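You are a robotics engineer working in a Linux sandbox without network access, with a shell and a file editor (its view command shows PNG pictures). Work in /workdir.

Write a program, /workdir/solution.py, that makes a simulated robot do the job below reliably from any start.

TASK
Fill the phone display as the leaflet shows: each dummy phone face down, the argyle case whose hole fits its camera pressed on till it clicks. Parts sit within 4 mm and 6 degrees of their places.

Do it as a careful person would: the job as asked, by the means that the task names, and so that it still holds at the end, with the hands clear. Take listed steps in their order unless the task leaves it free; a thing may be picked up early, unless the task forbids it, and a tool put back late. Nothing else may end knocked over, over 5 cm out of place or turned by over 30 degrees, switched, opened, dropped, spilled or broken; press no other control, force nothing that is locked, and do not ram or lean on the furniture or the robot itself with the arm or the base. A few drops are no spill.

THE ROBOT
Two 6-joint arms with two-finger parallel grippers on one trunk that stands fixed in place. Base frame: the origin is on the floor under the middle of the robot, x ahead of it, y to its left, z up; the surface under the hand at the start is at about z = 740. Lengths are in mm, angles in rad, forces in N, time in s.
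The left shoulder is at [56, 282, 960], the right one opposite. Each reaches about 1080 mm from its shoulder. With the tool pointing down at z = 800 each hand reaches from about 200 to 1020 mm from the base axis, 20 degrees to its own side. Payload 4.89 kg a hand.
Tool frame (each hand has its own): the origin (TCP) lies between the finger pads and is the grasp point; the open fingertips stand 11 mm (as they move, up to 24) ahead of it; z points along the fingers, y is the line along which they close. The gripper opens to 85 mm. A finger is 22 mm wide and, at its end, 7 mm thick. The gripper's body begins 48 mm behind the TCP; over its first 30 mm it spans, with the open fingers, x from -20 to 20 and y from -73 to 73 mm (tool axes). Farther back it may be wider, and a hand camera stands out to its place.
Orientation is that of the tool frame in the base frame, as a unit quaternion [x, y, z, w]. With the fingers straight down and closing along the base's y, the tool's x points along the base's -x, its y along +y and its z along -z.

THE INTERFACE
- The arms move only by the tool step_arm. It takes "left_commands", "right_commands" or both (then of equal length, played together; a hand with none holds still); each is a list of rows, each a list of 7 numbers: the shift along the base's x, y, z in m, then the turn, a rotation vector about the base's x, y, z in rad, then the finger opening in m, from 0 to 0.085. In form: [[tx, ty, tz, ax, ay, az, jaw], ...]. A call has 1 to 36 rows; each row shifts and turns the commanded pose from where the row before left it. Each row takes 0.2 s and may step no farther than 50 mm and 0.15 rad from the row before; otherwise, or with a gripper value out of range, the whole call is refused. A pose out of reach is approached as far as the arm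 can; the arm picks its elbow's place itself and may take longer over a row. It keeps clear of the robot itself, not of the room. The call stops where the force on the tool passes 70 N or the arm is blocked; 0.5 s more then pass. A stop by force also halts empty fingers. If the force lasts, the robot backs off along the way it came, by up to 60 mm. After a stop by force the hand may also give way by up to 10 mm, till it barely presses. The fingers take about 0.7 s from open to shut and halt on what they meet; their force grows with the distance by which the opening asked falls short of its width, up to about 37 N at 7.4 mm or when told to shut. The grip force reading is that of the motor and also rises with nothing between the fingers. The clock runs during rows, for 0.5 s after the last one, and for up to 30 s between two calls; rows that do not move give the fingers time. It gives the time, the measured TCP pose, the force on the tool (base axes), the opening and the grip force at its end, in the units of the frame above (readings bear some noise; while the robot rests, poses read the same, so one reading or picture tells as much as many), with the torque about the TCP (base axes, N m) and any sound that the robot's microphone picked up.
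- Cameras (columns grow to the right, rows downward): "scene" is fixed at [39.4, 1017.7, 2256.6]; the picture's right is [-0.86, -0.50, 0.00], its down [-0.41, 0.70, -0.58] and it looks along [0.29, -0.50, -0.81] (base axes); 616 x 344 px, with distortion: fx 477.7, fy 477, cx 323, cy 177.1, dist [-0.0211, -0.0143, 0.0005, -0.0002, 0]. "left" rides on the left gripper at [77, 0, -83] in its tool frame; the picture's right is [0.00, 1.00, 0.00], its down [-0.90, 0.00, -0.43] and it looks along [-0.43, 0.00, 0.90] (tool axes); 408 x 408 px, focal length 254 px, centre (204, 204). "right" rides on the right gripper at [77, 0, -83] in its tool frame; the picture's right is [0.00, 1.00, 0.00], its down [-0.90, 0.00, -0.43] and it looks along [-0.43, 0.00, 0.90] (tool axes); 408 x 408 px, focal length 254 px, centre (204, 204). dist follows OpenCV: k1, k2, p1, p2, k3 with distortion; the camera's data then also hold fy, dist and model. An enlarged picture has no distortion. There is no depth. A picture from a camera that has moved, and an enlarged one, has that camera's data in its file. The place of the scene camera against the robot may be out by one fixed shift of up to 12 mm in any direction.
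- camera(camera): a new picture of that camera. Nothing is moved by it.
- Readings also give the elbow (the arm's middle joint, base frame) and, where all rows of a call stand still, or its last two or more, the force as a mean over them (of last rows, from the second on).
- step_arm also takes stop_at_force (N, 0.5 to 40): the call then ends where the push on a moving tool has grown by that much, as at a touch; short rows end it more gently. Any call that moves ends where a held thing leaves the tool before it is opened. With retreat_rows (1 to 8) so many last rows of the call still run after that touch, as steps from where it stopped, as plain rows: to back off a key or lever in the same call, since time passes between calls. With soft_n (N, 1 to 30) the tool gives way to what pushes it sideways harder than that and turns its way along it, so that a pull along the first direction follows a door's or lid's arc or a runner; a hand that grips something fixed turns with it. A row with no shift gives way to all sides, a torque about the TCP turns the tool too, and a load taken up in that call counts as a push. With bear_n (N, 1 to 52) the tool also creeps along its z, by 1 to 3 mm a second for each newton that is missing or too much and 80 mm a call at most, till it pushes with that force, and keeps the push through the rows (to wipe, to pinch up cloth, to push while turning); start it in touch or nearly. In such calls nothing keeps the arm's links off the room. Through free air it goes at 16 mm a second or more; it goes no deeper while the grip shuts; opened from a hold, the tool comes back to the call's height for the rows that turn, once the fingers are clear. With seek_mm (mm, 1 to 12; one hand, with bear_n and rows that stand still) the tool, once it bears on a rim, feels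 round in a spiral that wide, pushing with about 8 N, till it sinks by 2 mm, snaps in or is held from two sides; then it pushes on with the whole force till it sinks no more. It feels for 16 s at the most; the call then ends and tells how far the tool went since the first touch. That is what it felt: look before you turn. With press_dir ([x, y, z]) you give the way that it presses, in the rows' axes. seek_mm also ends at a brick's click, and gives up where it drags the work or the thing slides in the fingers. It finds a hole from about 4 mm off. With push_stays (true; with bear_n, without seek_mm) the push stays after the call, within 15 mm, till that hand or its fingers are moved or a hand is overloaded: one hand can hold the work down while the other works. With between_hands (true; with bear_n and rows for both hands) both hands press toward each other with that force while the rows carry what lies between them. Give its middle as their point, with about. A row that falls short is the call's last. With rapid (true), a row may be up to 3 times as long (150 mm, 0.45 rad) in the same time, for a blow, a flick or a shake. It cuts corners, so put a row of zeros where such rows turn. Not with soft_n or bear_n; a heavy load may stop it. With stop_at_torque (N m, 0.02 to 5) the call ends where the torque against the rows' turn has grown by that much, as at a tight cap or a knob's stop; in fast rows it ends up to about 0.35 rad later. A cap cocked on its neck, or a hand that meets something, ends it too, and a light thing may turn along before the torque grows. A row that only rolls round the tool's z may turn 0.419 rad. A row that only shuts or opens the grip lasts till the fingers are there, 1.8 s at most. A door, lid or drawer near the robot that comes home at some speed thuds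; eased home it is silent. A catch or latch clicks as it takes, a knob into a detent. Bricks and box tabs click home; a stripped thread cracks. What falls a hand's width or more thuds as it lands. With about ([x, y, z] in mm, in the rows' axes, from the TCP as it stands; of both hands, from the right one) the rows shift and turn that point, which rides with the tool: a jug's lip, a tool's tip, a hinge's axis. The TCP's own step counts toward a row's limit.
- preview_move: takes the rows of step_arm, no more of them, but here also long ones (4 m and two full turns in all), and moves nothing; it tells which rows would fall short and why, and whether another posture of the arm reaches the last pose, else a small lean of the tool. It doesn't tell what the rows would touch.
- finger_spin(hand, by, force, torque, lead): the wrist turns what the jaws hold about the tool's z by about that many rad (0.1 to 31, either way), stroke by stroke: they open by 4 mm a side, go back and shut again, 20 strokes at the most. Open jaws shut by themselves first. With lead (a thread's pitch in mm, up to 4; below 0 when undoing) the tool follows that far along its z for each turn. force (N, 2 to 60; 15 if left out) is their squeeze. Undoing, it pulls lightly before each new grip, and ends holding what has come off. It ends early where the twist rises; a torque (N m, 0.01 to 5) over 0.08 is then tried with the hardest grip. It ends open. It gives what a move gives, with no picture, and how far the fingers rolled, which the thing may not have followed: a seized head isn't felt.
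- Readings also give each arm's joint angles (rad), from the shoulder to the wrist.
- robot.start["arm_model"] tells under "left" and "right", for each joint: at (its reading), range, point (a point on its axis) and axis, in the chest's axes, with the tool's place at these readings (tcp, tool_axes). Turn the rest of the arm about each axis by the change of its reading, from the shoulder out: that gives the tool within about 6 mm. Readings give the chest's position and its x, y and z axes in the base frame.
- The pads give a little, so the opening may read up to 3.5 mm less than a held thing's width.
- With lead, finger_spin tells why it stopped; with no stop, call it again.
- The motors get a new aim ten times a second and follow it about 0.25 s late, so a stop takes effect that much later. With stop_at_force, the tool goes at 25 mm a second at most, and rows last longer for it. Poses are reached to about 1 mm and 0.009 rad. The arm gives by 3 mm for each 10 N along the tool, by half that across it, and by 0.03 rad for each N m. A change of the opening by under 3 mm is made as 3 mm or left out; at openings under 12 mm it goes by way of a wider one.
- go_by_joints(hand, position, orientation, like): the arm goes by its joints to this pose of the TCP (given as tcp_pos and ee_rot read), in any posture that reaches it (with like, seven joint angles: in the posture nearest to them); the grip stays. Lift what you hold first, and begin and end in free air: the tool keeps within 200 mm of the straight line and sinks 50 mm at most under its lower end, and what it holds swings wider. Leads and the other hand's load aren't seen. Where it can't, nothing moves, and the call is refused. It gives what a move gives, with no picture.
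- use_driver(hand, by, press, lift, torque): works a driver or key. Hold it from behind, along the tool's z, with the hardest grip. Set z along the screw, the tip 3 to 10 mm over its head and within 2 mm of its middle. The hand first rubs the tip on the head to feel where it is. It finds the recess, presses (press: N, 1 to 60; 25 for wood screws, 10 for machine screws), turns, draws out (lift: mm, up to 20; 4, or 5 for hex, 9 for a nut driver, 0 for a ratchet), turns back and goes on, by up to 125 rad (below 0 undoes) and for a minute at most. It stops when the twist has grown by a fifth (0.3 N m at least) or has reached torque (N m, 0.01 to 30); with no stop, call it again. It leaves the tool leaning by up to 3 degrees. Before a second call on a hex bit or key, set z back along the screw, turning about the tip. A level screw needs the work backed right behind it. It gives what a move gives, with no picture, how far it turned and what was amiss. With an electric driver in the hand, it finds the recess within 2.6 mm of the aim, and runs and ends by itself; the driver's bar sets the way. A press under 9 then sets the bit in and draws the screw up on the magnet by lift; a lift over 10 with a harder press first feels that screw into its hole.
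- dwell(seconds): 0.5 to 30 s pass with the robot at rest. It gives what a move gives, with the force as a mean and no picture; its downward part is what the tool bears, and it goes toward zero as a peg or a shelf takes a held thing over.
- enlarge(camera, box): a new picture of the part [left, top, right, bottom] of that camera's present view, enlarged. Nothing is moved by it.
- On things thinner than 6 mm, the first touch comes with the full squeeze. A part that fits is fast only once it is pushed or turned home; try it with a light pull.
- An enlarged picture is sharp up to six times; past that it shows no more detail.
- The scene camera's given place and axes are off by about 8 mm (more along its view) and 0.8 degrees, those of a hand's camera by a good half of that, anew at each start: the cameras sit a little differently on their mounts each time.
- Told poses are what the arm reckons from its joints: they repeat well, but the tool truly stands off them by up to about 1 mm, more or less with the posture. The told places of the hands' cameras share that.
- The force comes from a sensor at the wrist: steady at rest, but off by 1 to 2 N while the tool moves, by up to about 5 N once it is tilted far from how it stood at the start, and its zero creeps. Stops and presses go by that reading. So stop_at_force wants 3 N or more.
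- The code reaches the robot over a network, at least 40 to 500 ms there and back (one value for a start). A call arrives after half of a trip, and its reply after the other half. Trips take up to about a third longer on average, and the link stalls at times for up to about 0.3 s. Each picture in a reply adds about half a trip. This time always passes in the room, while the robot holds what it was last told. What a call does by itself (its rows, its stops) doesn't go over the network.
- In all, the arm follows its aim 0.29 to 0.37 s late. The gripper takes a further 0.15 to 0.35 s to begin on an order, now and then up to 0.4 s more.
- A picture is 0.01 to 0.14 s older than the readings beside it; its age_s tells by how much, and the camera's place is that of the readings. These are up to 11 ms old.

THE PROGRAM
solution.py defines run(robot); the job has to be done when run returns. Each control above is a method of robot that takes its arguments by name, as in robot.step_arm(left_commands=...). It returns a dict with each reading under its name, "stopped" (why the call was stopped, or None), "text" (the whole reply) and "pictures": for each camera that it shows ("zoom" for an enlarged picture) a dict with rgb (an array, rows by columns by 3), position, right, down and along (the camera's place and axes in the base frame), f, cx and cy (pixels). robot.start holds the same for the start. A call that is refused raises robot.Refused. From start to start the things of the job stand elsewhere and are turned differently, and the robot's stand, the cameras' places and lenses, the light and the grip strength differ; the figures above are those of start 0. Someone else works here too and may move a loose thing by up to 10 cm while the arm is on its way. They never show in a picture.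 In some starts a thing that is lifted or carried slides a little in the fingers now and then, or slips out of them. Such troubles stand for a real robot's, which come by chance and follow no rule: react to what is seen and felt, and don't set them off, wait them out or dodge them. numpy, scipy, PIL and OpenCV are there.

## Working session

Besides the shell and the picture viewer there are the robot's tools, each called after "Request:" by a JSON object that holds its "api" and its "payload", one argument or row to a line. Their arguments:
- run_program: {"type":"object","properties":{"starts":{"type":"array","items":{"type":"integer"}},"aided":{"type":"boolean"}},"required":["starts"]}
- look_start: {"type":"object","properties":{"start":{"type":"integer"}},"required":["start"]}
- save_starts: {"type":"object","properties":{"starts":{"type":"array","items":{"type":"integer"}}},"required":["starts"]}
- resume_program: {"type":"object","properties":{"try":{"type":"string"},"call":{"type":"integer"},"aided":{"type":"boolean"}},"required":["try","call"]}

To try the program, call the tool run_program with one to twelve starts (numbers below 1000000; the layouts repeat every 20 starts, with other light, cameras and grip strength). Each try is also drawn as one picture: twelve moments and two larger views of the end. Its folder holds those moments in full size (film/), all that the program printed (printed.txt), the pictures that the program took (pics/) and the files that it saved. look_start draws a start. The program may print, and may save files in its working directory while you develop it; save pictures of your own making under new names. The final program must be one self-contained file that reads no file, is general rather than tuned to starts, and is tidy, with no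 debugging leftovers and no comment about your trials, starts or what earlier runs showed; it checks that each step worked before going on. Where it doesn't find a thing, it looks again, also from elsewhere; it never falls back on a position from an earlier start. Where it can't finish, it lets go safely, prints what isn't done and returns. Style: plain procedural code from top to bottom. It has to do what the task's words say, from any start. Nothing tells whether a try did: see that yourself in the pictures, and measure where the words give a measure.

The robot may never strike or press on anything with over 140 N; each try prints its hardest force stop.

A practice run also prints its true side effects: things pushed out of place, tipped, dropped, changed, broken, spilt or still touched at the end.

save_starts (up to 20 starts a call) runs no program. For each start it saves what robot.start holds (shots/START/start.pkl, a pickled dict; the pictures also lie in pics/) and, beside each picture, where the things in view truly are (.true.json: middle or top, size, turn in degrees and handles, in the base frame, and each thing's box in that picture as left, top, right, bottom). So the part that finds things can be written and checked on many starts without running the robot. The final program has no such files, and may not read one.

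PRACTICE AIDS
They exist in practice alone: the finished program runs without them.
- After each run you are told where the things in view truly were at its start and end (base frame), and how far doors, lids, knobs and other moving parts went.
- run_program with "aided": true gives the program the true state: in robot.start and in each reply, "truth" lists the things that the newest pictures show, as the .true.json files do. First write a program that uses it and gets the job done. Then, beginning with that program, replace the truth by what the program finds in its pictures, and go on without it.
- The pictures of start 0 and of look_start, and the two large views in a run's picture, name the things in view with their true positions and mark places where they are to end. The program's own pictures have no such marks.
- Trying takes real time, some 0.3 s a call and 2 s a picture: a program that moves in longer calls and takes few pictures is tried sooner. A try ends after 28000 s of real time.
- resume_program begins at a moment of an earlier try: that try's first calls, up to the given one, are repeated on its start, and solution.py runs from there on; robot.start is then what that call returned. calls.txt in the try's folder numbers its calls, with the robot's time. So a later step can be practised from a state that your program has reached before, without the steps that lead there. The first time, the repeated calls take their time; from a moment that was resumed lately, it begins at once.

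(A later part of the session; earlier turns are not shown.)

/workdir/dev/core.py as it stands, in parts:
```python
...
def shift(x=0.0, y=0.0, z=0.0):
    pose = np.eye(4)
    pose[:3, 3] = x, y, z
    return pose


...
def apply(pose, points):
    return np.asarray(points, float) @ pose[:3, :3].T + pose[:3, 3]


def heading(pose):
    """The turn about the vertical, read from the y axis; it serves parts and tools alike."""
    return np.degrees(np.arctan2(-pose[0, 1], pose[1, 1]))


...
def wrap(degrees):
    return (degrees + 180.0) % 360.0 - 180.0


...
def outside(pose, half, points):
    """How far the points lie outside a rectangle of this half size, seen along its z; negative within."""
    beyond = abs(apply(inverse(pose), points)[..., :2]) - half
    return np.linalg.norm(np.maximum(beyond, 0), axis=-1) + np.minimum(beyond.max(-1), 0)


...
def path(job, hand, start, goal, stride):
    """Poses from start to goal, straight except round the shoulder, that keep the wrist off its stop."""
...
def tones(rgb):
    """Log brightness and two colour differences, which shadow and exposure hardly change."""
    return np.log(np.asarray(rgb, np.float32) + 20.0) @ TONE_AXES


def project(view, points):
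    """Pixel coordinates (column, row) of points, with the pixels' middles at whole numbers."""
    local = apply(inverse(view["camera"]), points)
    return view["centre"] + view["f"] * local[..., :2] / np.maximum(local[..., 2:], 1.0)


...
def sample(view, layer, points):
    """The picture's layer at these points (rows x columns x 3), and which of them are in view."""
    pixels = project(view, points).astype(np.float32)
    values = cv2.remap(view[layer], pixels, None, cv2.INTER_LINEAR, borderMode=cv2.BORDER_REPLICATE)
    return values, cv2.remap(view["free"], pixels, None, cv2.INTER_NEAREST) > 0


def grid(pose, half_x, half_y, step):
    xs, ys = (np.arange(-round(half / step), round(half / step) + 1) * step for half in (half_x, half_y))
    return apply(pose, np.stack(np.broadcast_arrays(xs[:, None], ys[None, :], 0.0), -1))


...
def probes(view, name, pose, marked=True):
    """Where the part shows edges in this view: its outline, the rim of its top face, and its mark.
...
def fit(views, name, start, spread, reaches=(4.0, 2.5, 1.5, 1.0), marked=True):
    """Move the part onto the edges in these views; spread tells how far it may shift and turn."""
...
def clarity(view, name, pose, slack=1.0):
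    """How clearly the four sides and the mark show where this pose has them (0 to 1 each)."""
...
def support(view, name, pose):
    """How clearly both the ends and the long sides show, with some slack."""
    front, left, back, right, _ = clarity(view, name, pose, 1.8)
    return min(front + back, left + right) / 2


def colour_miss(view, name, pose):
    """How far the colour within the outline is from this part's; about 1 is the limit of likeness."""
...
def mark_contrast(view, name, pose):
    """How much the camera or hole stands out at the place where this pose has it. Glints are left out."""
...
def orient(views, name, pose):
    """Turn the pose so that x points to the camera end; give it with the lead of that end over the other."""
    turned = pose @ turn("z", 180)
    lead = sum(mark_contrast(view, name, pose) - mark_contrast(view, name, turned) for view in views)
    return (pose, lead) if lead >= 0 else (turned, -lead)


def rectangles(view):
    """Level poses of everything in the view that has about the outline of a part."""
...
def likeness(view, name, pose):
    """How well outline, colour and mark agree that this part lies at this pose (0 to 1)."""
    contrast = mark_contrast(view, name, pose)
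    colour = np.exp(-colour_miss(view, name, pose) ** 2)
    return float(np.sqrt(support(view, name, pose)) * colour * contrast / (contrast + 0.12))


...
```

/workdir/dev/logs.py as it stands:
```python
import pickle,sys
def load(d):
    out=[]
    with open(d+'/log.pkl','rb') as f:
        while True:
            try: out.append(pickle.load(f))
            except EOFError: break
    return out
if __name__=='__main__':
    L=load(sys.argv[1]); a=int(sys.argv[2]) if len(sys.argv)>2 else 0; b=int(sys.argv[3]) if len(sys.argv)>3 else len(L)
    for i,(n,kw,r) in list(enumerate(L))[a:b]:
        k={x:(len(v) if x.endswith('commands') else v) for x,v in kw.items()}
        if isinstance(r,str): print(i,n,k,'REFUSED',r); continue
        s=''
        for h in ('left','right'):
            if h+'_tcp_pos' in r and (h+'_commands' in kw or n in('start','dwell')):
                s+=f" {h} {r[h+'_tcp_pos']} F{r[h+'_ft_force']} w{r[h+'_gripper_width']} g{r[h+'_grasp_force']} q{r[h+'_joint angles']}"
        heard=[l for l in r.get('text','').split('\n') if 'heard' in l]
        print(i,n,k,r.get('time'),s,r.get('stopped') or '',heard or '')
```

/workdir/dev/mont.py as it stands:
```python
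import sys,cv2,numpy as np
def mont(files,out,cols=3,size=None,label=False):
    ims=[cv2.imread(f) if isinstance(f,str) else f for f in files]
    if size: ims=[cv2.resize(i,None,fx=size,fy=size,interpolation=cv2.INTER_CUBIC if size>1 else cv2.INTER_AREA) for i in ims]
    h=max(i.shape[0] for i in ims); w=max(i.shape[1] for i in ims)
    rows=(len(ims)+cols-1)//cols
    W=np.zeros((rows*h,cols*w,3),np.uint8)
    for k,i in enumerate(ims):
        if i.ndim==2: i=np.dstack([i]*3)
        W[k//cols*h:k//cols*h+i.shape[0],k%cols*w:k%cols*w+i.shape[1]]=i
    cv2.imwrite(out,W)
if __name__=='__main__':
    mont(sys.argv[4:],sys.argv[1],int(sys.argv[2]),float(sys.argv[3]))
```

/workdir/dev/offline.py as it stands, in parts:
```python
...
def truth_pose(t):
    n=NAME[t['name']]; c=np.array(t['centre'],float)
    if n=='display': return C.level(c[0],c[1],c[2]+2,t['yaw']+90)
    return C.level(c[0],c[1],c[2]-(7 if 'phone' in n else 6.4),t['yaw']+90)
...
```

View /workdir/runs/016_start9/film.png

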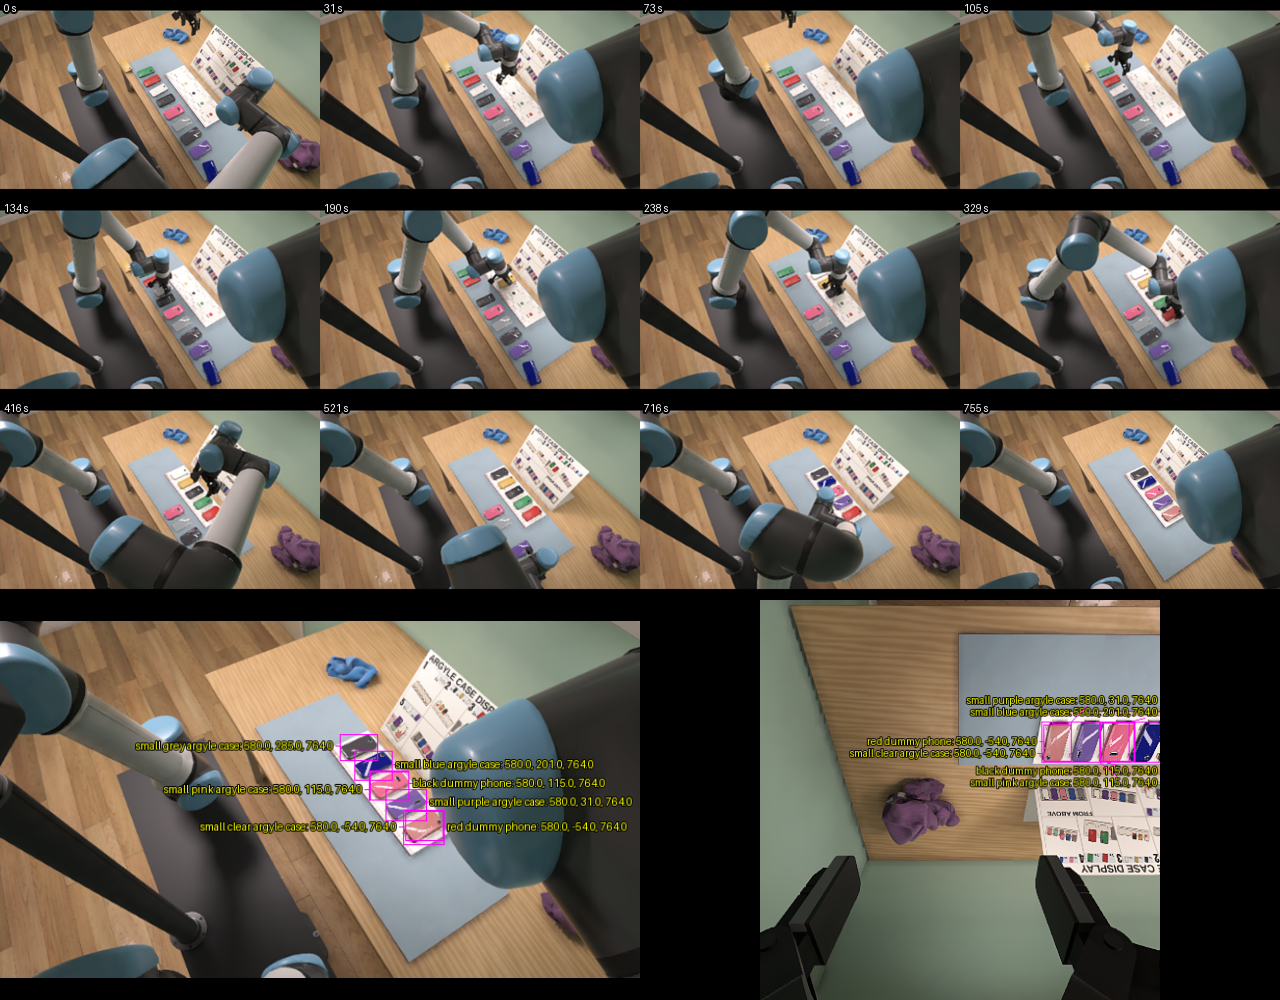

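```bash
cd /workdir && cat > /tmp/t6.py <<'E'
import sys,glob; sys.path.insert(0,'dev')
import offline as O, core as C, numpy as np, cv2, time
from mont import mont
job,views,T=O.views('runs/016_start9')
print([v['call'] for v in views])
I=[]
for v in views:
    if v['call'] in range(53,62) or v['call'] in range(211,256):
        g=[]
        for start in C.rectangles(v):
          for name in C.PHONES+C.CASES:
            if C.colour_miss(v,name,start)<1.3:
                pose,_=C.orient([v],name,C.fit([v],name,start,C.LYING,marked=False))
                g.append((C.likeness(v,name,pose),name,pose))
        im=np.clip(v['rgb'],0,255).astype(np.uint8)[...,::-1].copy()
        for q,name,pose in g:
            ok=np.linalg.norm(pose[:2,3]-v['truth'][name]['centre'][:2])<6
            if q>.12 and not ok:
                print(v['call'],name,pose[:3,3].round(),round(q,2),round(C.support(v,name,pose),2),C.clarity(v,name,pose,1.8).round(2),round(C.colour_miss(v,name,pose),2),round(C.mark_contrast(v,name,pose),2))
                px=C.project(v,C.apply(pose,C.probes(v,name,pose)[:,:3]))
                for p in px: cv2.circle(im,tuple(p.round().astype(int)),1,(0,255,0),-1)
        cv2.putText(im,str(v['call']),(2,12),0,.45,(255,255,255)); I.append(im)
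mont(I,'/tmp/m.png',5,0.8)
E
python3 /tmp/t6.py
```

```text
[5, 7, 9, 11, 13, 15, 17, 21, 23, 25, 27, 29, 33, 35, 38, 40, 44, 46, 48, 52, 57, 59, 61, 65, 71, 73, 75, 84, 88, 90, 92, 96, 102, 104, 106, 115, 119, 121, 123, 127, 133, 135, 137, 146, 150, 152, 154, 158, 164, 166, 168, 177, 181, 183, 185, 189, 195, 197, 199, 208, 210, 214, 216, 219, 223, 225, 227, 231, 238, 242, 244, 246, 248, 251, 253, 256, 260, 262, 264, 268, 274, 276, 278, 287, 297, 301, 303, 305, 309, 315, 317, 319, 328, 338, 343, 345, 347, 351, 357, 359, 361, 370, 380, 385, 387, 389, 393, 399, 401, 403, 411, 421, 425, 427, 429, 433, 439, 441, 443, 450]
57 pink case [391. 356. 747.] 0.13 0.25 [0.41 0.25 0.44 0.24 0.25] 0.96 0.21
57 clear case [463. 151. 749.] 0.14 0.3 [0.31 0.29 0.28 0.31 0.29] 0.31 0.05
57 black phone [384. 174. 745.] 0.15 0.24 [0.19 0.29 0.44 0.19 0.38] 0.98 0.51
57 clear case [485. 264. 749.] 0.18 0.25 [0.28 0.3  0.24 0.19 0.48] 0.94 0.78
57 pink case [377. 336. 747.] 0.14 0.2 [0.18 0.25 0.22 0.24 0.19] 1.05 2.54
57 red phone [422. 311. 747.] 0.12 0.25 [0.28 0.21 0.22 0.3  0.23] 0.87 0.13
57 clear case [473. 185. 747.] 0.28 0.27 [0.27 0.29 0.35 0.24 0.42] 0.53 0.32
57 clear case [468. 122. 747.] 0.19 0.24 [0.26 0.28 0.34 0.2  0.22] 0.22 0.08
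57 clear case [379. 283. 748.] 0.16 0.2 [0.2  0.16 0.22 0.24 0.13] 0.46 0.1
57 white phone [466. 289. 749.] 0.12 0.22 [0.39 0.24 0.19 0.21 0.39] 0.95 0.21
57 white phone [476. 309. 749.] 0.15 0.23 [0.31 0.34 0.15 0.13 0.48] 0.95 0.4
57 clear case [475. 308. 749.] 0.12 0.24 [0.29 0.32 0.2  0.18 0.27] 0.84 0.12
57 clear case [438. 289. 752.] 0.15 0.22 [0.24 0.18 0.47 0.26 0.21] 0.67 0.12
57 white phone [456. 258. 745.] 0.29 0.25 [0.24 0.07 0.73 0.43 0.28] 0.25 0.19
57 gold phone [359. 310. 748.] 0.13 0.18 [0.26 0.24 0.15 0.13 0.22] 0.98 0.51
57 white phone [376. 210. 746.] 0.14 0.2 [0.27 0.2  0.13 0.22 0.25] 0.82 0.19
57 clear case [357. 274. 750.] 0.23 0.21 [0.29 0.25 0.13 0.21 0.18] 0.49 0.21
57 clear case [413. 282. 749.] 0.28 0.15 [0.27 0.18 0.15 0.12 0.21] 0.47 1.18
59 red phone [437. 333. 746.] 0.27 0.37 [0.45 0.63 0.3  0.61 0.16] 0.47 0.14
59 clear case [483. 268. 750.] 0.28 0.26 [0.24 0.28 0.33 0.23 0.25] 0.66 0.66
59 red phone [426. 356. 746.] 0.17 0.22 [0.47 0.2  0.49 0.24 0.31] 0.66 0.15
59 white phone [477. 206. 749.] 0.16 0.19 [0.19 0.38 0.18 0.25 0.36] 0.89 0.49
59 clear case [440. 285. 745.] 0.13 0.44 [0.74 0.34 0.15 0.57 0.2 ] 0.29 0.03
59 clear case [364. 304. 745.] 0.26 0.22 [0.33 0.21 0.32 0.23 0.21] 0.4 0.23
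59 clear case [462. 289. 748.] 0.14 0.27 [0.24 0.27 0.45 0.27 0.27] 0.45 0.06
59 clear case [455. 359. 748.] 0.29 0.23 [0.32 0.25 0.27 0.21 0.43] 0.49 0.39
59 black phone [385. 182. 747.] 0.14 0.21 [0.19 0.27 0.33 0.15 0.22] 0.74 0.14
59 white phone [473. 308. 750.] 0.15 0.23 [0.21 0.14 0.3  0.33 0.17] 1.04 1.27
59 white phone [374. 211. 749.] 0.15 0.13 [0.15 0.24 0.11 0.16 0.24] 0.73 0.26
59 clear case [372. 267. 748.] 0.31 0.19 [0.15 0.15 0.24 0.22 0.18] 0.5 1.46
59 clear case [459. 408. 748.] 0.18 0.14 [0.18 0.27 0.1  0.18 0.3 ] 0.48 0.19
61 white phone [474.  83. 750.] 0.14 0.26 [0.26 0.29 0.27 0.3  0.41] 1.02 0.37
61 clear case [466. 150. 749.] 0.12 0.26 [0.27 0.29 0.26 0.35 0.27] 0.85 0.12
61 white phone [475. 107. 748.] 0.13 0.22 [0.32 0.26 0.28 0.18 0.32] 1.01 0.39
61 white phone [477. 206. 748.] 0.26 0.2 [0.21 0.36 0.2  0.17 0.29] 0.35 0.22
61 white phone [465. 181. 750.] 0.17 0.3 [0.38 0.29 0.33 0.31 0.19] 0.88 0.25
61 clear case [466. 182. 750.] 0.19 0.28 [0.29 0.24 0.29 0.31 0.21] 0.77 0.22
61 white phone [466. 275. 749.] 0.14 0.17 [0.33 0.25 0.19 0.1  0.34] 0.9 0.37
61 clear case [464. 276. 748.] 0.14 0.22 [0.3  0.16 0.27 0.28 0.41] 0.99 0.39
61 white phone [474. 249. 749.] 0.17 0.19 [0.27 0.31 0.22 0.08 0.33] 0.76 0.27
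61 pink case [365.  94. 747.] 0.16 0.24 [0.25 0.34 0.23 0.19 0.19] 0.73 0.15
61 white phone [492. 183. 751.] 0.15 0.28 [0.3  0.18 0.27 0.41 0.28] 0.36 0.06
61 clear case [362. 244. 746.] 0.14 0.26 [0.45 0.4  0.37 0.11 0.23] 0.96 0.3
61 pink case [381.  74. 748.] 0.23 0.2 [0.23 0.19 0.33 0.21 0.3 ] 0.73 0.85
61 clear case [441. 288. 746.] 0.18 0.22 [0.17 0.28 0.67 0.17 0.18] 0.91 0.96
61 pink case [434.  67. 747.] 0.3 0.34 [0.54 0.58 0.13 0.59 0.31] 0.73 1.03
61 pink case [403.  48. 747.] 0.2 0.23 [0.45 0.2  0.45 0.25 0.36] 0.67 0.24
61 white phone [493.  41. 749.] 0.2 0.18 [0.23 0.25 0.27 0.12 0.27] 0.71 0.38
61 clear case [362. 192. 746.] 0.26 0.24 [0.38 0.22 0.1  0.46 0.18] 0.62 0.43
61 white phone [363. 119. 747.] 0.15 0.21 [0.26 0.33 0.15 0.12 0.28] 0.6 0.1
61 clear case [414. 107. 747.] 0.13 0.2 [0.26 0.22 0.29 0.18 0.15] 0.57 0.08
61 white phone [493. 263. 746.] 0.32 0.21 [0.19 0.59 0.23 0.07 0.39] 0.28 0.34
61 white phone [411. 272. 748.] 0.14 0.14 [0.2  0.19 0.14 0.09 0.42] 0.93 0.83
214 gold phone [551. 204. 750.] 0.12 0.39 [0.51 0.36 0.36 0.41 0.17] 1.04 0.16
214 pink case [381.  74. 750.] 0.2 0.19 [0.22 0.2  0.32 0.18 0.22] 0.66 0.3
214 clear case [464.  91. 750.] 0.28 0.22 [0.22 0.16 0.24 0.29 0.4 ] 0.52 0.39
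216 gold phone [655.  87. 748.] 0.15 0.18 [0.16 0.51 0.19 0.27 0.4 ] 0.6 0.12
216 white phone [472.  43. 748.] 0.12 0.23 [0.24 0.22 0.23 0.32 0.51] 1.08 0.55
216 white phone [480.  84. 747.] 0.22 0.21 [0.24 0.24 0.33 0.18 0.4 ] 0.78 0.84
216 gold phone [292.  27. 748.] 0.14 0.19 [0.21 0.25 0.17 0.22 0.2 ] 0.5 0.09
216 gold phone [308. 104. 747.] 0.31 0.22 [0.19 0.13 0.27 0.3  0.3 ] 0.42 0.47
216 gold phone [289. 153. 748.] 0.18 0.2 [0.17 0.11 0.39 0.3  0.34] 0.58 0.14
216 gold phone [289.  74. 748.] 0.13 0.16 [0.17 0.46 0.14 0.22 0.18] 0.52 0.08
216 white phone [486. -24. 747.] 0.14 0.15 [0.39 0.15 0.17 0.15 0.52] 0.74 0.21
216 gold phone [289. 182. 748.] 0.15 0.24 [0.4  0.25 0.17 0.23 0.35] 0.56 0.08
216 gold phone [327.  39. 748.] 0.16 0.17 [0.24 0.2  0.16 0.13 0.36] 0.46 0.11
216 gold phone [302. 201. 748.] 0.14 0.2 [0.1  0.27 0.37 0.14 0.14] 0.55 0.09
216 white phone [478. 108. 747.] 0.13 0.23 [0.17 0.3  0.3  0.15 0.31] 0.79 0.13
216 gold phone [273. 226. 748.] 0.14 0.13 [0.22 0.1  0.38 0.16 0.24] 0.65 0.17
219 gold phone [667. 295. 746.] 0.15 0.2 [0.12 0.18 0.28 0.25 0.2 ] 0.94 0.51
219 gold phone [599. 174. 748.] 0.26 0.24 [0.37 0.13 0.12 0.43 0.46] 0.7 0.87
223 green phone [564.  28. 753.] 0.17 0.44 [0.64 0.73 0.23 0.62 0.24] 0.5 0.06
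223 gold phone [564. 203. 752.] 0.2 0.41 [0.67 0.65 0.14 0.67 0.32] 0.8 0.17
223 gold phone [660. 147. 748.] 0.15 0.14 [0.12 0.25 0.16 0.35 0.34] 0.85 0.48
223 gold phone [560. 183. 749.] 0.19 0.22 [0.42 0.22 0.23 0.23 0.32] 0.75 0.29
223 white phone [467.  41. 748.] 0.12 0.2 [0.38 0.17 0.43 0.23 0.2 ] 1.11 1.59
223 white phone [476.  82. 748.] 0.16 0.24 [0.22 0.31 0.29 0.18 0.26] 1.01 0.91
223 white phone [481. 109. 750.] 0.14 0.23 [0.27 0.14 0.2  0.32 0.29] 1.02 0.46
223 clear case [476. 147. 749.] 0.22 0.2 [0.23 0.1  0.28 0.3  0.22] 0.78 1.63
225 green phone [579.  40. 755.] 0.22 0.3 [0.62 0.41 0.52 0.2  0.3 ] 0.53 0.13
225 gold phone [662. 137. 747.] 0.12 0.12 [0.15 0.33 0.08 0.52 0.17] 0.75 0.21
227 red phone [613. -58. 751.] 0.36 0.33 [0.2  0.54 0.46 0.64 0.36] 0.57 0.72
227 green phone [555.  30. 756.] 0.21 0.45 [0.73 0.65 0.18 0.63 0.3 ] 0.88 0.26
227 red phone [556. -57. 749.] 0.12 0.27 [0.49 0.31 0.2  0.23 0.15] 0.43 0.05
227 red phone [563. -77. 748.] 0.37 0.43 [0.68 0.76 0.18 0.13 0.26] 0.41 0.23
227 red phone [595. -42. 750.] 0.22 0.23 [0.42 0.25 0.15 0.22 0.35] 0.76 0.55
227 gold phone [660.  -4. 747.] 0.15 0.21 [0.21 0.41 0.2  0.19 0.22] 0.8 0.19
227 gold phone [654. -36. 748.] 0.22 0.21 [0.28 0.27 0.22 0.14 0.4 ] 0.68 0.37
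227 red phone [600. -77. 748.] 0.22 0.44 [0.24 0.75 0.63 0.13 0.42] 0.55 0.1
227 gold phone [631. -74. 747.] 0.14 0.15 [0.14 0.22 0.16 0.44 0.19] 0.55 0.11
231 green phone [604.  27. 752.] 0.34 0.4 [0.61 0.52 0.19 0.58 0.15] 0.58 0.35
231 clear case [476.  89. 749.] 0.24 0.2 [0.18 0.2  0.22 0.37 0.35] 0.74 1.41
231 clear case [466.  10. 748.] 0.27 0.19 [0.25 0.2  0.14 0.28 0.57] 0.62 1.17
231 green phone [554.  28. 751.] 0.22 0.43 [0.69 0.71 0.18 0.54 0.3 ] 0.62 0.12
231 red phone [585. -86. 748.] 0.13 0.18 [0.36 0.42 0.   0.24 0.31] 0.6 0.09
231 pink case [418.  80. 748.] 0.15 0.08 [0.01 0.12 0.15 0.14 0.19] 0.57 0.34
231 green phone [591.  44. 748.] 0.16 0.21 [0.16 0.16 0.25 0.25 0.34] 0.96 0.72
231 green phone [556.  47. 748.] 0.2 0.3 [0.13 0.36 0.57 0.24 0.23] 0.44 0.09
231 red phone [603. -60. 749.] 0.22 0.24 [0.47 0.19 0.   0.35 0.36] 0.32 0.12
231 pink case [411.  51. 748.] 0.15 0.07 [0.   0.21 0.14 0.14 0.26] 0.51 0.35
238 gold phone [609. 182. 750.] 0.13 0.12 [0.12 0.32 0.11 0.18 0.23] 0.54 0.12
242 green phone [558.  29. 748.] 0.19 0.26 [0.34 0.39 0.19 0.33 0.21] 0.7 0.19
242 gold phone [660.  59. 748.] 0.15 0.17 [0.23 0.27 0.1  0.27 0.37] 0.86 0.39
242 gold phone [619. 185. 748.] 0.14 0.23 [0.29 0.32 0.19 0.13 0.31] 0.92 0.26
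242 gold phone [637. 202. 749.] 0.13 0.2 [0.1  0.19 0.36 0.21 0.42] 0.85 0.16
244 green phone [553.  31. 747.] 0.32 0.41 [0.6  0.39 0.27 0.44 0.14] 0.72 0.6
244 red phone [578. -76. 749.] 0.13 0.42 [0.56 0.75 0.28 0.13 0.24] 0.32 0.03
244 red phone [613. -59. 750.] 0.3 0.39 [0.29 0.55 0.49 0.65 0.15] 0.56 0.23
244 red phone [556. -59. 747.] 0.21 0.3 [0.5  0.35 0.24 0.25 0.25] 0.28 0.09
244 clear case [492.   6. 745.] 0.27 0.27 [0.42 0.29 0.23 0.26 0.41] 0.72 0.71
244 red phone [596. -42. 748.] 0.29 0.27 [0.45 0.28 0.19 0.27 0.42] 0.72 2.05
244 green phone [613.  29. 752.] 0.12 0.38 [0.31 0.57 0.44 0.58 0.32] 0.9 0.1
244 red phone [574. -34. 748.] 0.26 0.26 [0.39 0.32 0.38 0.21 0.3 ] 0.77 1.22
244 gold phone [614. 204. 750.] 0.2 0.36 [0.31 0.53 0.41 0.56 0.15] 0.8 0.22
244 green phone [560.  11. 748.] 0.12 0.23 [0.49 0.25 0.24 0.2  0.3 ] 0.83 0.13
244 gold phone [676. 265. 747.] 0.15 0.21 [0.26 0.22 0.16 0.38 0.47] 0.86 0.27
244 white phone [466.  37. 748.] 0.15 0.23 [0.43 0.27 0.28 0.2  0.42] 1.03 1.6
244 red phone [601. -77. 747.] 0.41 0.43 [0.23 0.74 0.63 0.13 0.46] 0.52 0.54
244 white phone [476.  82. 747.] 0.15 0.22 [0.24 0.23 0.41 0.21 0.4 ] 0.98 0.59
244 gold phone [619. 179. 748.] 0.12 0.22 [0.22 0.42 0.21 0.22 0.28] 0.94 0.21
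244 gold phone [559. 182. 748.] 0.14 0.27 [0.36 0.36 0.19 0.18 0.27] 0.94 0.2
244 gold phone [687. -68. 748.] 0.2 0.2 [0.25 0.24 0.14 0.26 0.28] 0.69 0.33
244 gold phone [ 717. -126.  748.] 0.13 0.13 [0.14 0.21 0.12 0.26 0.2 ] 0.43 0.1
244 gold phone [ 696. -127.  748.] 0.16 0.18 [0.17 0.17 0.19 0.32 0.28] 0.43 0.1
244 gold phone [671. -83. 748.] 0.24 0.17 [0.2  0.36 0.14 0.3  0.37] 0.54 0.39
244 clear case [ 606. -119.  748.] 0.31 0.19 [0.23 0.12 0.23 0.27 0.19] 0.42 0.63
244 clear case [477. -84. 748.] 0.4 0.25 [0.41 0.19 0.09 0.37 0.33] 0.28 0.71
244 red phone [555. -80. 748.] 0.26 0.23 [0.34 0.33 0.12 0.14 0.34] 0.43 0.22
246 gold phone [833. 480. 748.] 0.21 0.25 [0.21 0.3  0.38 0.2  0.62] 0.87 0.9
246 gold phone [786. 357. 747.] 0.18 0.34 [0.3  0.75 0.37 0.06 0.25] 0.63 0.1
246 gold phone [759. 362. 748.] 0.21 0.38 [0.38 0.66 0.39 0.12 0.29] 0.72 0.16
246 gold phone [299. 398. 748.] 0.13 0.24 [0.38 0.26 0.1  0.31 0.3 ] 0.87 0.15
246 gold phone [657. 632. 748.] 0.16 0.26 [0.51 0.4  0.21 0.12 0.38] 0.9 0.27
246 gold phone [267. 430. 747.] 0.12 0.12 [0.58 0.23 0.15 0.   0.36] 0.77 0.22
246 gold phone [695. 578. 748.] 0.16 0.16 [0.18 0.21 0.14 0.23 0.42] 0.82 0.38
246 gold phone [841. 385. 748.] 0.2 0.33 [0.56 0.65 0.09 0.21 0.03] 0.64 0.13
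246 gold phone [756. 506. 748.] 0.13 0.34 [0.14 0.32 0.53 0.38 0.27] 0.85 0.11
246 gold phone [728. 545. 748.] 0.15 0.23 [0.09 0.31 0.47 0.15 0.2 ] 0.61 0.1
248 green phone [564.  26. 749.] 0.14 0.29 [0.58 0.67 0.   0.66 0.28] 0.61 0.07
248 gold phone [782. 394. 748.] 0.15 0.3 [0.   0.28 0.61 0.32 0.  ] 0.71 0.1
248 red phone [586. -34. 748.] 0.16 0.35 [0.8  0.42 0.35 0.27 0.07] 0.8 0.13
248 clear case [472.  37. 748.] 0.31 0.29 [0.3  0.27 0.29 0.31 0.23] 0.57 0.44
248 gold phone [601. 182. 748.] 0.18 0.19 [0.51 0.11 0.19 0.27 0.31] 0.82 0.55
248 gold phone [313.  55. 748.] 0.34 0.23 [0.22 0.28 0.25 0.19 0.37] 0.41 0.57
248 white phone [475.  82. 749.] 0.18 0.29 [0.21 0.37 0.4  0.2  0.27] 1.0 1.13
248 clear case [472.  56. 748.] 0.28 0.29 [0.3  0.22 0.28 0.39 0.48] 0.61 0.39
248 gold phone [563. 179. 748.] 0.14 0.28 [0.57 0.33 0.21 0.23 0.31] 0.96 0.23
248 red phone [628. -79. 748.] 0.17 0.16 [0.31 0.27 0.   0.55 0.37] 0.43 0.13
248 pink case [380.  73. 748.] 0.28 0.21 [0.23 0.19 0.37 0.23 0.31] 0.54 0.56
248 gold phone [290.  27. 748.] 0.2 0.23 [0.23 0.24 0.53 0.23 0.3 ] 0.45 0.12
248 gold phone [308. 105. 748.] 0.29 0.21 [0.16 0.13 0.29 0.29 0.34] 0.44 0.42
248 pink case [436.  68. 749.] 0.17 0.27 [0.42 0.58 0.12 0.58 0.17] 0.54 0.1
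248 pink case [401.  47. 748.] 0.28 0.28 [0.42 0.22 0.44 0.34 0.19] 0.49 0.25
248 gold phone [765. 350. 748.] 0.16 0.19 [0.2  0.33 0.19 0.16 0.33] 0.72 0.18
248 gold phone [302. 230. 748.] 0.13 0.25 [0.15 0.31 0.35 0.21 0.13] 0.58 0.07
248 gold phone [815. 380. 748.] 0.13 0.13 [0.12 0.27 0.13 0.18 0.33] 0.65 0.15
248 clear case [463.  19. 748.] 0.28 0.25 [0.25 0.21 0.32 0.29 0.18] 0.48 0.28
248 gold phone [302. 253. 748.] 0.14 0.23 [0.13 0.28 0.41 0.18 0.2 ] 0.64 0.09
248 gold phone [258. 292. 749.] 0.15 0.3 [0.17 0.   0.61 0.6  0.36] 0.62 0.08
248 white phone [492. -30. 748.] 0.21 0.16 [0.17 0.2  0.16 0.18 0.49] 0.68 0.54
248 gold phone [302. 177. 748.] 0.16 0.2 [0.16 0.31 0.24 0.2  0.23] 0.52 0.11
248 gold phone [737. 335. 748.] 0.14 0.29 [0.46 0.37 0.14 0.22 0.28] 0.86 0.15
248 white phone [502. 276. 747.] 0.14 0.29 [0.28 0.08 0.37 0.5  0.36] 1.04 0.44
248 gold phone [292.   2. 748.] 0.15 0.21 [0.31 0.27 0.46 0.16 0.46] 0.56 0.09
248 gold phone [304. 205. 748.] 0.17 0.25 [0.37 0.19 0.14 0.3  0.25] 0.55 0.1
251 red phone [598. -33. 748.] 0.17 0.21 [0.5  0.25 0.27 0.17 0.1 ] 0.77 0.26
251 blue case [ 388. -287.  747.] 0.18 0.19 [0.24 0.58 0.15 0.67 0.37] 0.48 0.13
251 gold phone [ 326. -228.  748.] 0.15 0.19 [0.27 0.14 0.29 0.23 0.25] 0.52 0.1
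251 black phone [ 383. -114.  748.] 0.21 0.22 [0.17 0.18 0.27 0.34 0.36] 0.66 0.27
251 gold phone [ 311. -177.  748.] 0.15 0.2 [0.22 0.19 0.19 0.23 0.17] 0.52 0.1
251 white phone [552. -99. 748.] 0.2 0.16 [0.04 0.32 0.28 0.12 0.23] 0.58 0.28
251 purple case [ 374. -193.  748.] 0.17 0.24 [0.56 0.34 0.34 0.14 0.18] 0.67 0.15
251 gold phone [ 313. -297.  748.] 0.14 0.18 [0.3  0.2  0.19 0.17 0.2 ] 0.53 0.09
251 clear case [390. -69. 748.] 0.13 0.24 [0.16 0.23 0.33 0.36 0.3 ] 0.63 0.08
251 gold phone [ 307. -152.  748.] 0.2 0.16 [0.11 0.14 0.21 0.28 0.27] 0.59 0.27
251 gold phone [ 309. -372.  748.] 0.13 0.21 [0.23 0.22 0.43 0.19 0.2 ] 0.6 0.08
251 gold phone [ 311. -198.  748.] 0.14 0.16 [0.24 0.12 0.25 0.21 0.19] 0.47 0.09
251 white phone [513. -19. 748.] 0.17 0.26 [0.22 0.42 0.29 0.11 0.42] 0.68 0.13
251 gold phone [ 317. -403.  748.] 0.12 0.21 [0.35 0.23 0.21 0.19 0.18] 0.56 0.07
251 white phone [ 338. -114.  748.] 0.14 0.19 [0.18 0.24 0.21 0.15 0.29] 0.86 0.22
251 gold phone [ 451. -351.  748.] 0.14 0.3 [0.4  0.1  0.2  0.7  0.09] 0.45 0.05
251 gold phone [ 754. -351.  748.] 0.13 0.2 [0.27 0.11 0.14 0.38 0.27] 0.49 0.07
251 gold phone [ 302. -251.  748.] 0.14 0.24 [0.15 0.18 0.33 0.32 0.12] 0.48 0.07
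251 purple case [ 415. -180.  748.] 0.19 0.19 [0.12 0.31 0.26 0.17 0.2 ] 0.74 0.38
251 gold phone [ 367. -371.  748.] 0.16 0.27 [0.37 0.49 0.16 0.32 0.32] 0.85 0.22
251 gold phone [ 421. -380.  748.] 0.17 0.28 [0.43 0.53 0.12 0.19 0.23] 0.41 0.07
251 gold phone [ 786. -342.  748.] 0.2 0.21 [0.34 0.26 0.12 0.16 0.3 ] 0.46 0.14
251 grey case [ 428. -125.  748.] 0.18 0.21 [0.15 0.27 0.37 0.16 0.27] 0.83 0.48
251 gold phone [ 430. -351.  748.] 0.45 0.34 [0.42 0.11 0.27 0.62 0.51] 0.45 1.81
251 gold phone [ 336. -376.  748.] 0.19 0.17 [0.42 0.2  0.23 0.13 0.49] 0.63 0.28
251 gold phone [ 807. -158.  749.] 0.16 0.28 [0.5  0.29 0.07 0.26 0.17] 0.36 0.06
251 gold phone [ 293. -340.  748.] 0.14 0.18 [0.19 0.16 0.41 0.19 0.13] 0.72 0.16
251 gold phone [ 288. -196.  748.] 0.14 0.23 [0.17 0.21 0.3  0.24 0.25] 0.71 0.12
251 white phone [486. -96. 748.] 0.14 0.14 [0.13 0.13 0.14 0.28 0.37] 0.72 0.22
253 gold phone [ 763. -166.  748.] 0.17 0.21 [0.53 0.16 0.   0.26 0.24] 0.49 0.11
253 white phone [524.  96. 747.] 0.19 0.19 [0.09 0.41 0.29 0.22 0.42] 0.81 0.63
253 white phone [524. 137. 748.] 0.13 0.24 [0.29 0.18 0.33 0.31 0.29] 0.74 0.1
253 gold phone [545. 205. 748.] 0.12 0.2 [0.28 0.26 0.11 0.19 0.62] 1.07 0.91
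253 pink case [382.  60. 747.] 0.29 0.21 [0.18 0.27 0.23 0.21 0.32] 0.6 1.27
253 white phone [586.  86. 748.] 0.15 0.27 [0.3  0.24 0.23 0.45 0.21] 0.92 0.25
253 pink case [596. -77. 747.] 0.19 0.37 [0.61 0.19 0.12 0.7  0.53] 1.04 1.53
253 gold phone [ 312. -175.  748.] 0.16 0.22 [0.22 0.3  0.22 0.22 0.14] 0.4 0.08
253 clear case [475. -60. 748.] 0.13 0.19 [0.26 0.23 0.2  0.15 0.25] 0.92 0.28
253 grey case [ 402. -127.  749.] 0.2 0.34 [0.3  0.19 0.37 0.7  0.19] 0.59 0.12
253 gold phone [323.  50. 748.] 0.18 0.16 [0.36 0.16 0.21 0.16 0.11] 0.67 0.3
253 white phone [554. 152. 747.] 0.13 0.36 [0.64 0.09 0.16 0.63 0.13] 0.72 0.07
253 gold phone [311. -36. 748.] 0.19 0.2 [0.19 0.2  0.3  0.21 0.19] 0.54 0.16
253 gold phone [306. -80. 748.] 0.2 0.17 [0.14 0.14 0.21 0.22 0.3 ] 0.47 0.19
253 gold phone [ 306. -194.  748.] 0.18 0.19 [0.28 0.21 0.1  0.29 0.22] 0.41 0.11
253 gold phone [ 747. -134.  748.] 0.13 0.23 [0.21 0.1  0.25 0.71 0.14] 0.39 0.06
253 purple case [ 415. -206.  748.] 0.13 0.13 [0.22 0.1  0.27 0.16 0.21] 0.69 0.15
253 white phone [496. -61. 748.] 0.29 0.18 [0.15 0.19 0.3  0.18 0.41] 0.53 0.97
253 gold phone [640. -46. 748.] 0.12 0.16 [0.15 0.2  0.2  0.11 0.24] 0.82 0.18
253 white phone [519.  -6. 748.] 0.13 0.22 [0.23 0.22 0.25 0.21 0.31] 0.88 0.17
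253 pink case [416.  52. 748.] 0.23 0.15 [0.18 0.17 0.23 0.12 0.17] 0.61 0.96
253 grey case [ 429. -122.  748.] 0.25 0.2 [0.27 0.27 0.27 0.14 0.45] 0.59 0.42
253 white phone [499. 111. 748.] 0.14 0.18 [0.16 0.16 0.35 0.2  0.22] 0.46 0.08
253 gold phone [290.  59. 748.] 0.14 0.2 [0.34 0.2  0.21 0.19 0.29] 0.62 0.1
253 white phone [522. 163. 748.] 0.14 0.22 [0.3  0.27 0.28 0.17 0.22] 0.88 0.23
253 pink case [368.  80. 748.] 0.17 0.12 [0.1  0.17 0.14 0.12 0.13] 0.67 0.34
253 white phone [493.  68. 747.] 0.18 0.23 [0.41 0.19 0.22 0.27 0.16] 0.59 0.13
253 gold phone [ 305. -156.  748.] 0.2 0.16 [0.12 0.12 0.25 0.2  0.28] 0.41 0.18
253 clear case [442. -69. 748.] 0.14 0.22 [0.44 0.27 0.16 0.18 0.18] 0.86 0.19
253 white phone [510. 213. 749.] 0.13 0.12 [0.16 0.12 0.32 0.11 0.58] 0.74 0.26
253 clear case [357. -81. 748.] 0.14 0.16 [0.3  0.14 0.14 0.19 0.37] 0.8 0.21
253 gold phone [288.  92. 748.] 0.14 0.17 [0.24 0.14 0.18 0.19 0.12] 0.64 0.12
253 gold phone [ 666. -101.  748.] 0.15 0.17 [0.19 0.14 0.14 0.23 0.41] 0.89 0.56
```

View /tmp/m.png

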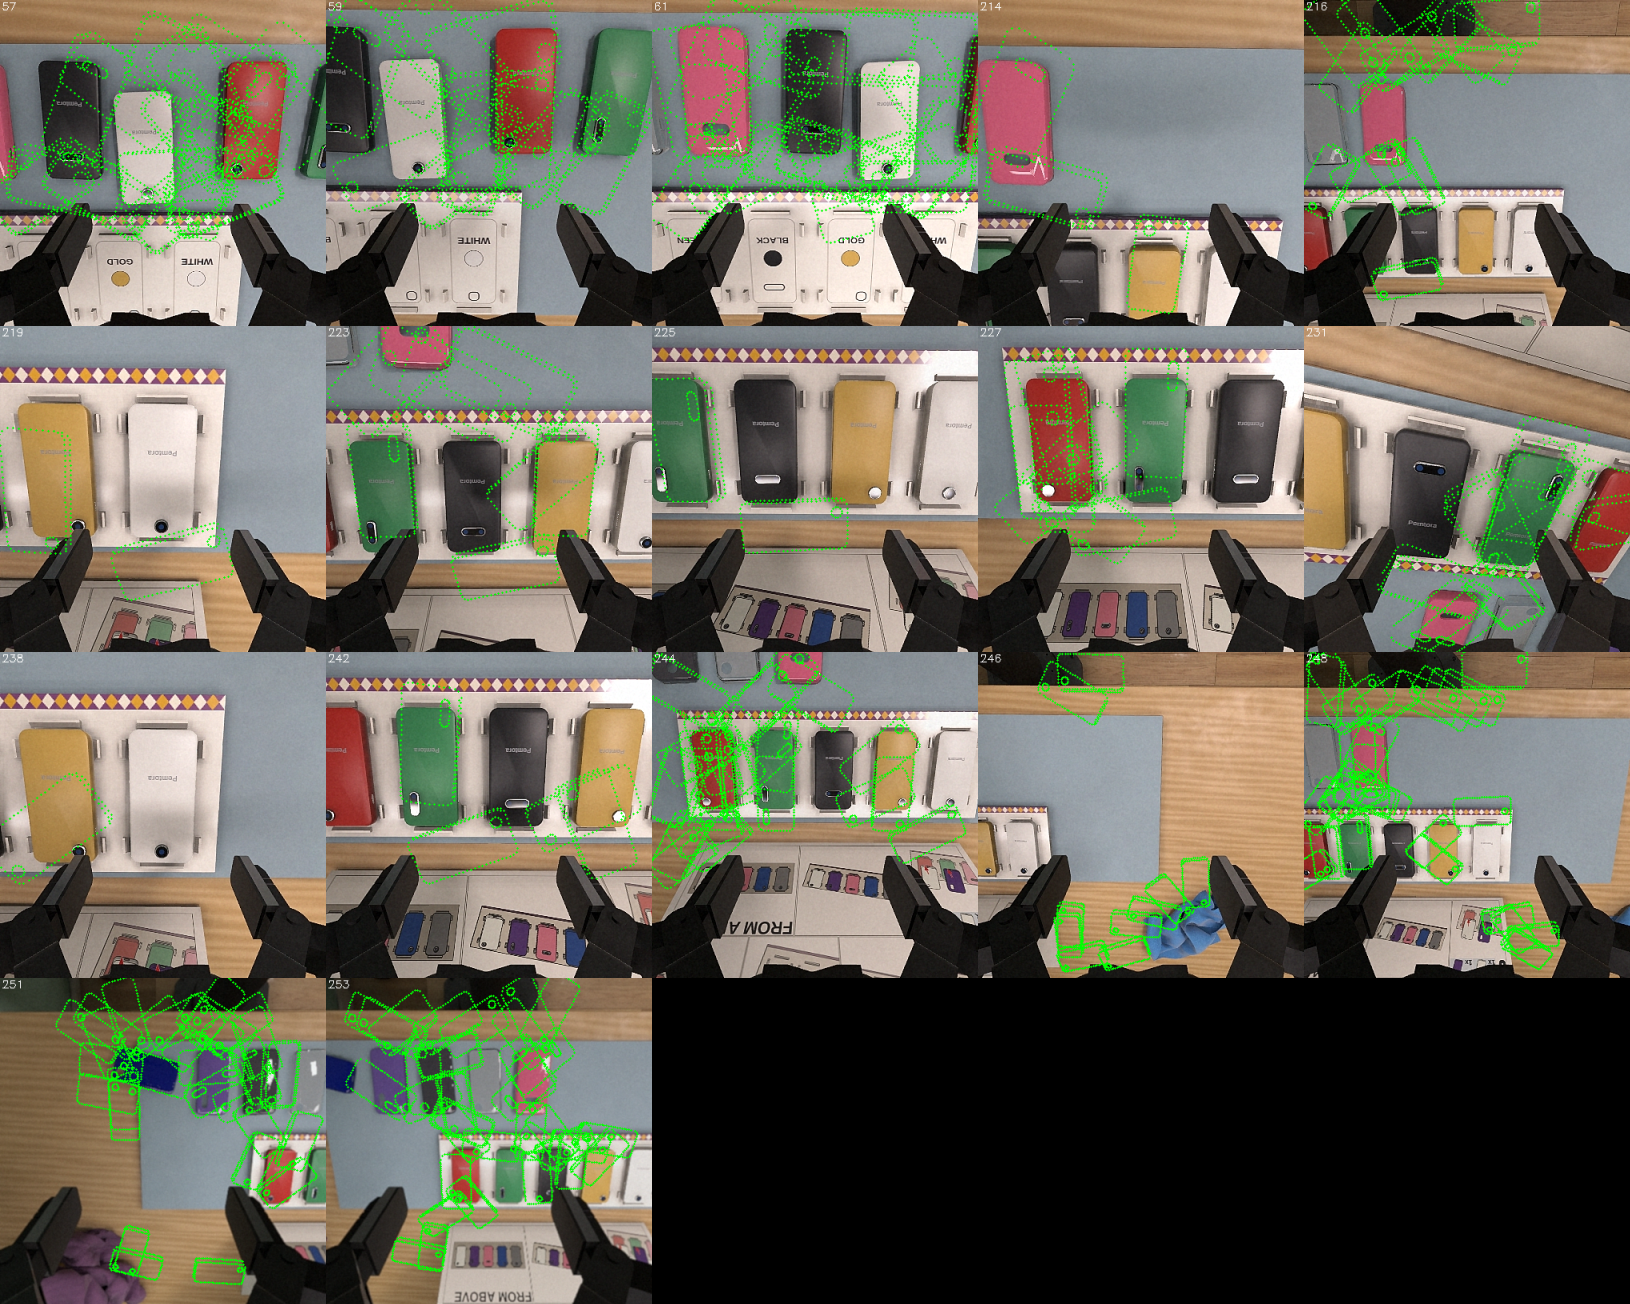

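```bash
cd /workdir && cat > /tmp/mkset.py <<'E'
import sys,glob,pickle; sys.path.insert(0,'/workdir/dev')
import offline as O, core as C, numpy as np, cv2
def pack(v): return {k:(v[k].astype(np.uint8) if k=='rgb' else v[k]) for k in('camera','tool','f','centre','rgb','free','call')}|{'mat':C.tones(v['smooth'][0,0])-v['tones'][0,0]}
out=[]
for d in sys.argv[2:]:
    job,views,T=O.views(d)
    for k,v in enumerate(views):
        if k<12 or v['width']<80 or v['camera'][2,3]<930: continue
        truth={n:O.truth_pose(t) for n,t in v['truth'].items()}
        # mat tone from the true layout
        j=dict(job); disp=truth['display']; mat=disp@C.shift(C.MAT_X,0,-9)
        spots=C.grid(mat,150,425,6.); raw=dict(v); raw['tones']=C.tones(v['smooth'])
        val,seen=C.sample(raw,'tones',spots)
        for n,p in truth.items(): seen&=C.outside(p,C.PLATE_HALF if n=='display' else (57,29),spots)>10
        if seen.sum()<40: continue
        v['tones']=raw['tones']-np.median(val[seen],0)
        G=[]
        starts=[(n,s) for s in C.rectangles(v) for n in C.PHONES+C.CASES]
        for name,start in starts:
            if C.colour_miss(v,name,start)<1.3:
                pose,_=C.orient([v],name,C.fit([v],name,start,C.LYING,marked=False))
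                t=truth.get(name)
                e=np.inf if t is None else np.linalg.norm(pose[:2,3]-t[:2,3])
                dh=0 if t is None else abs(C.wrap(C.heading(pose)-C.heading(t)))
                G.append((name,pose,e,dh))
        out.append((d,pack(v),G,truth))
    print(d,len(out),flush=True)
pickle.dump(out,open(sys.argv[1],'wb'))
E
(time python3 /tmp/mkset.py /tmp/setA.pkl runs/010_* runs/011_start{0,10,11,12} ) > /tmp/a.log 2>&1 &
(time python3 /tmp/mkset.py /tmp/setB.pkl runs/011_start{2,4,6,7,8} runs/016_start9 ) > /tmp/b.log 2>&1; wait; tail -n 5 /tmp/a.log /tmp/b.log
```

```text
==> /tmp/a.log <==
runs/011_start12 22

real	0m39.335s
user	0m38.611s
sys	0m0.408s

==> /tmp/b.log <==
runs/016_start9 78

real	1m32.361s
user	1m30.699s
sys	0m1.838s
```

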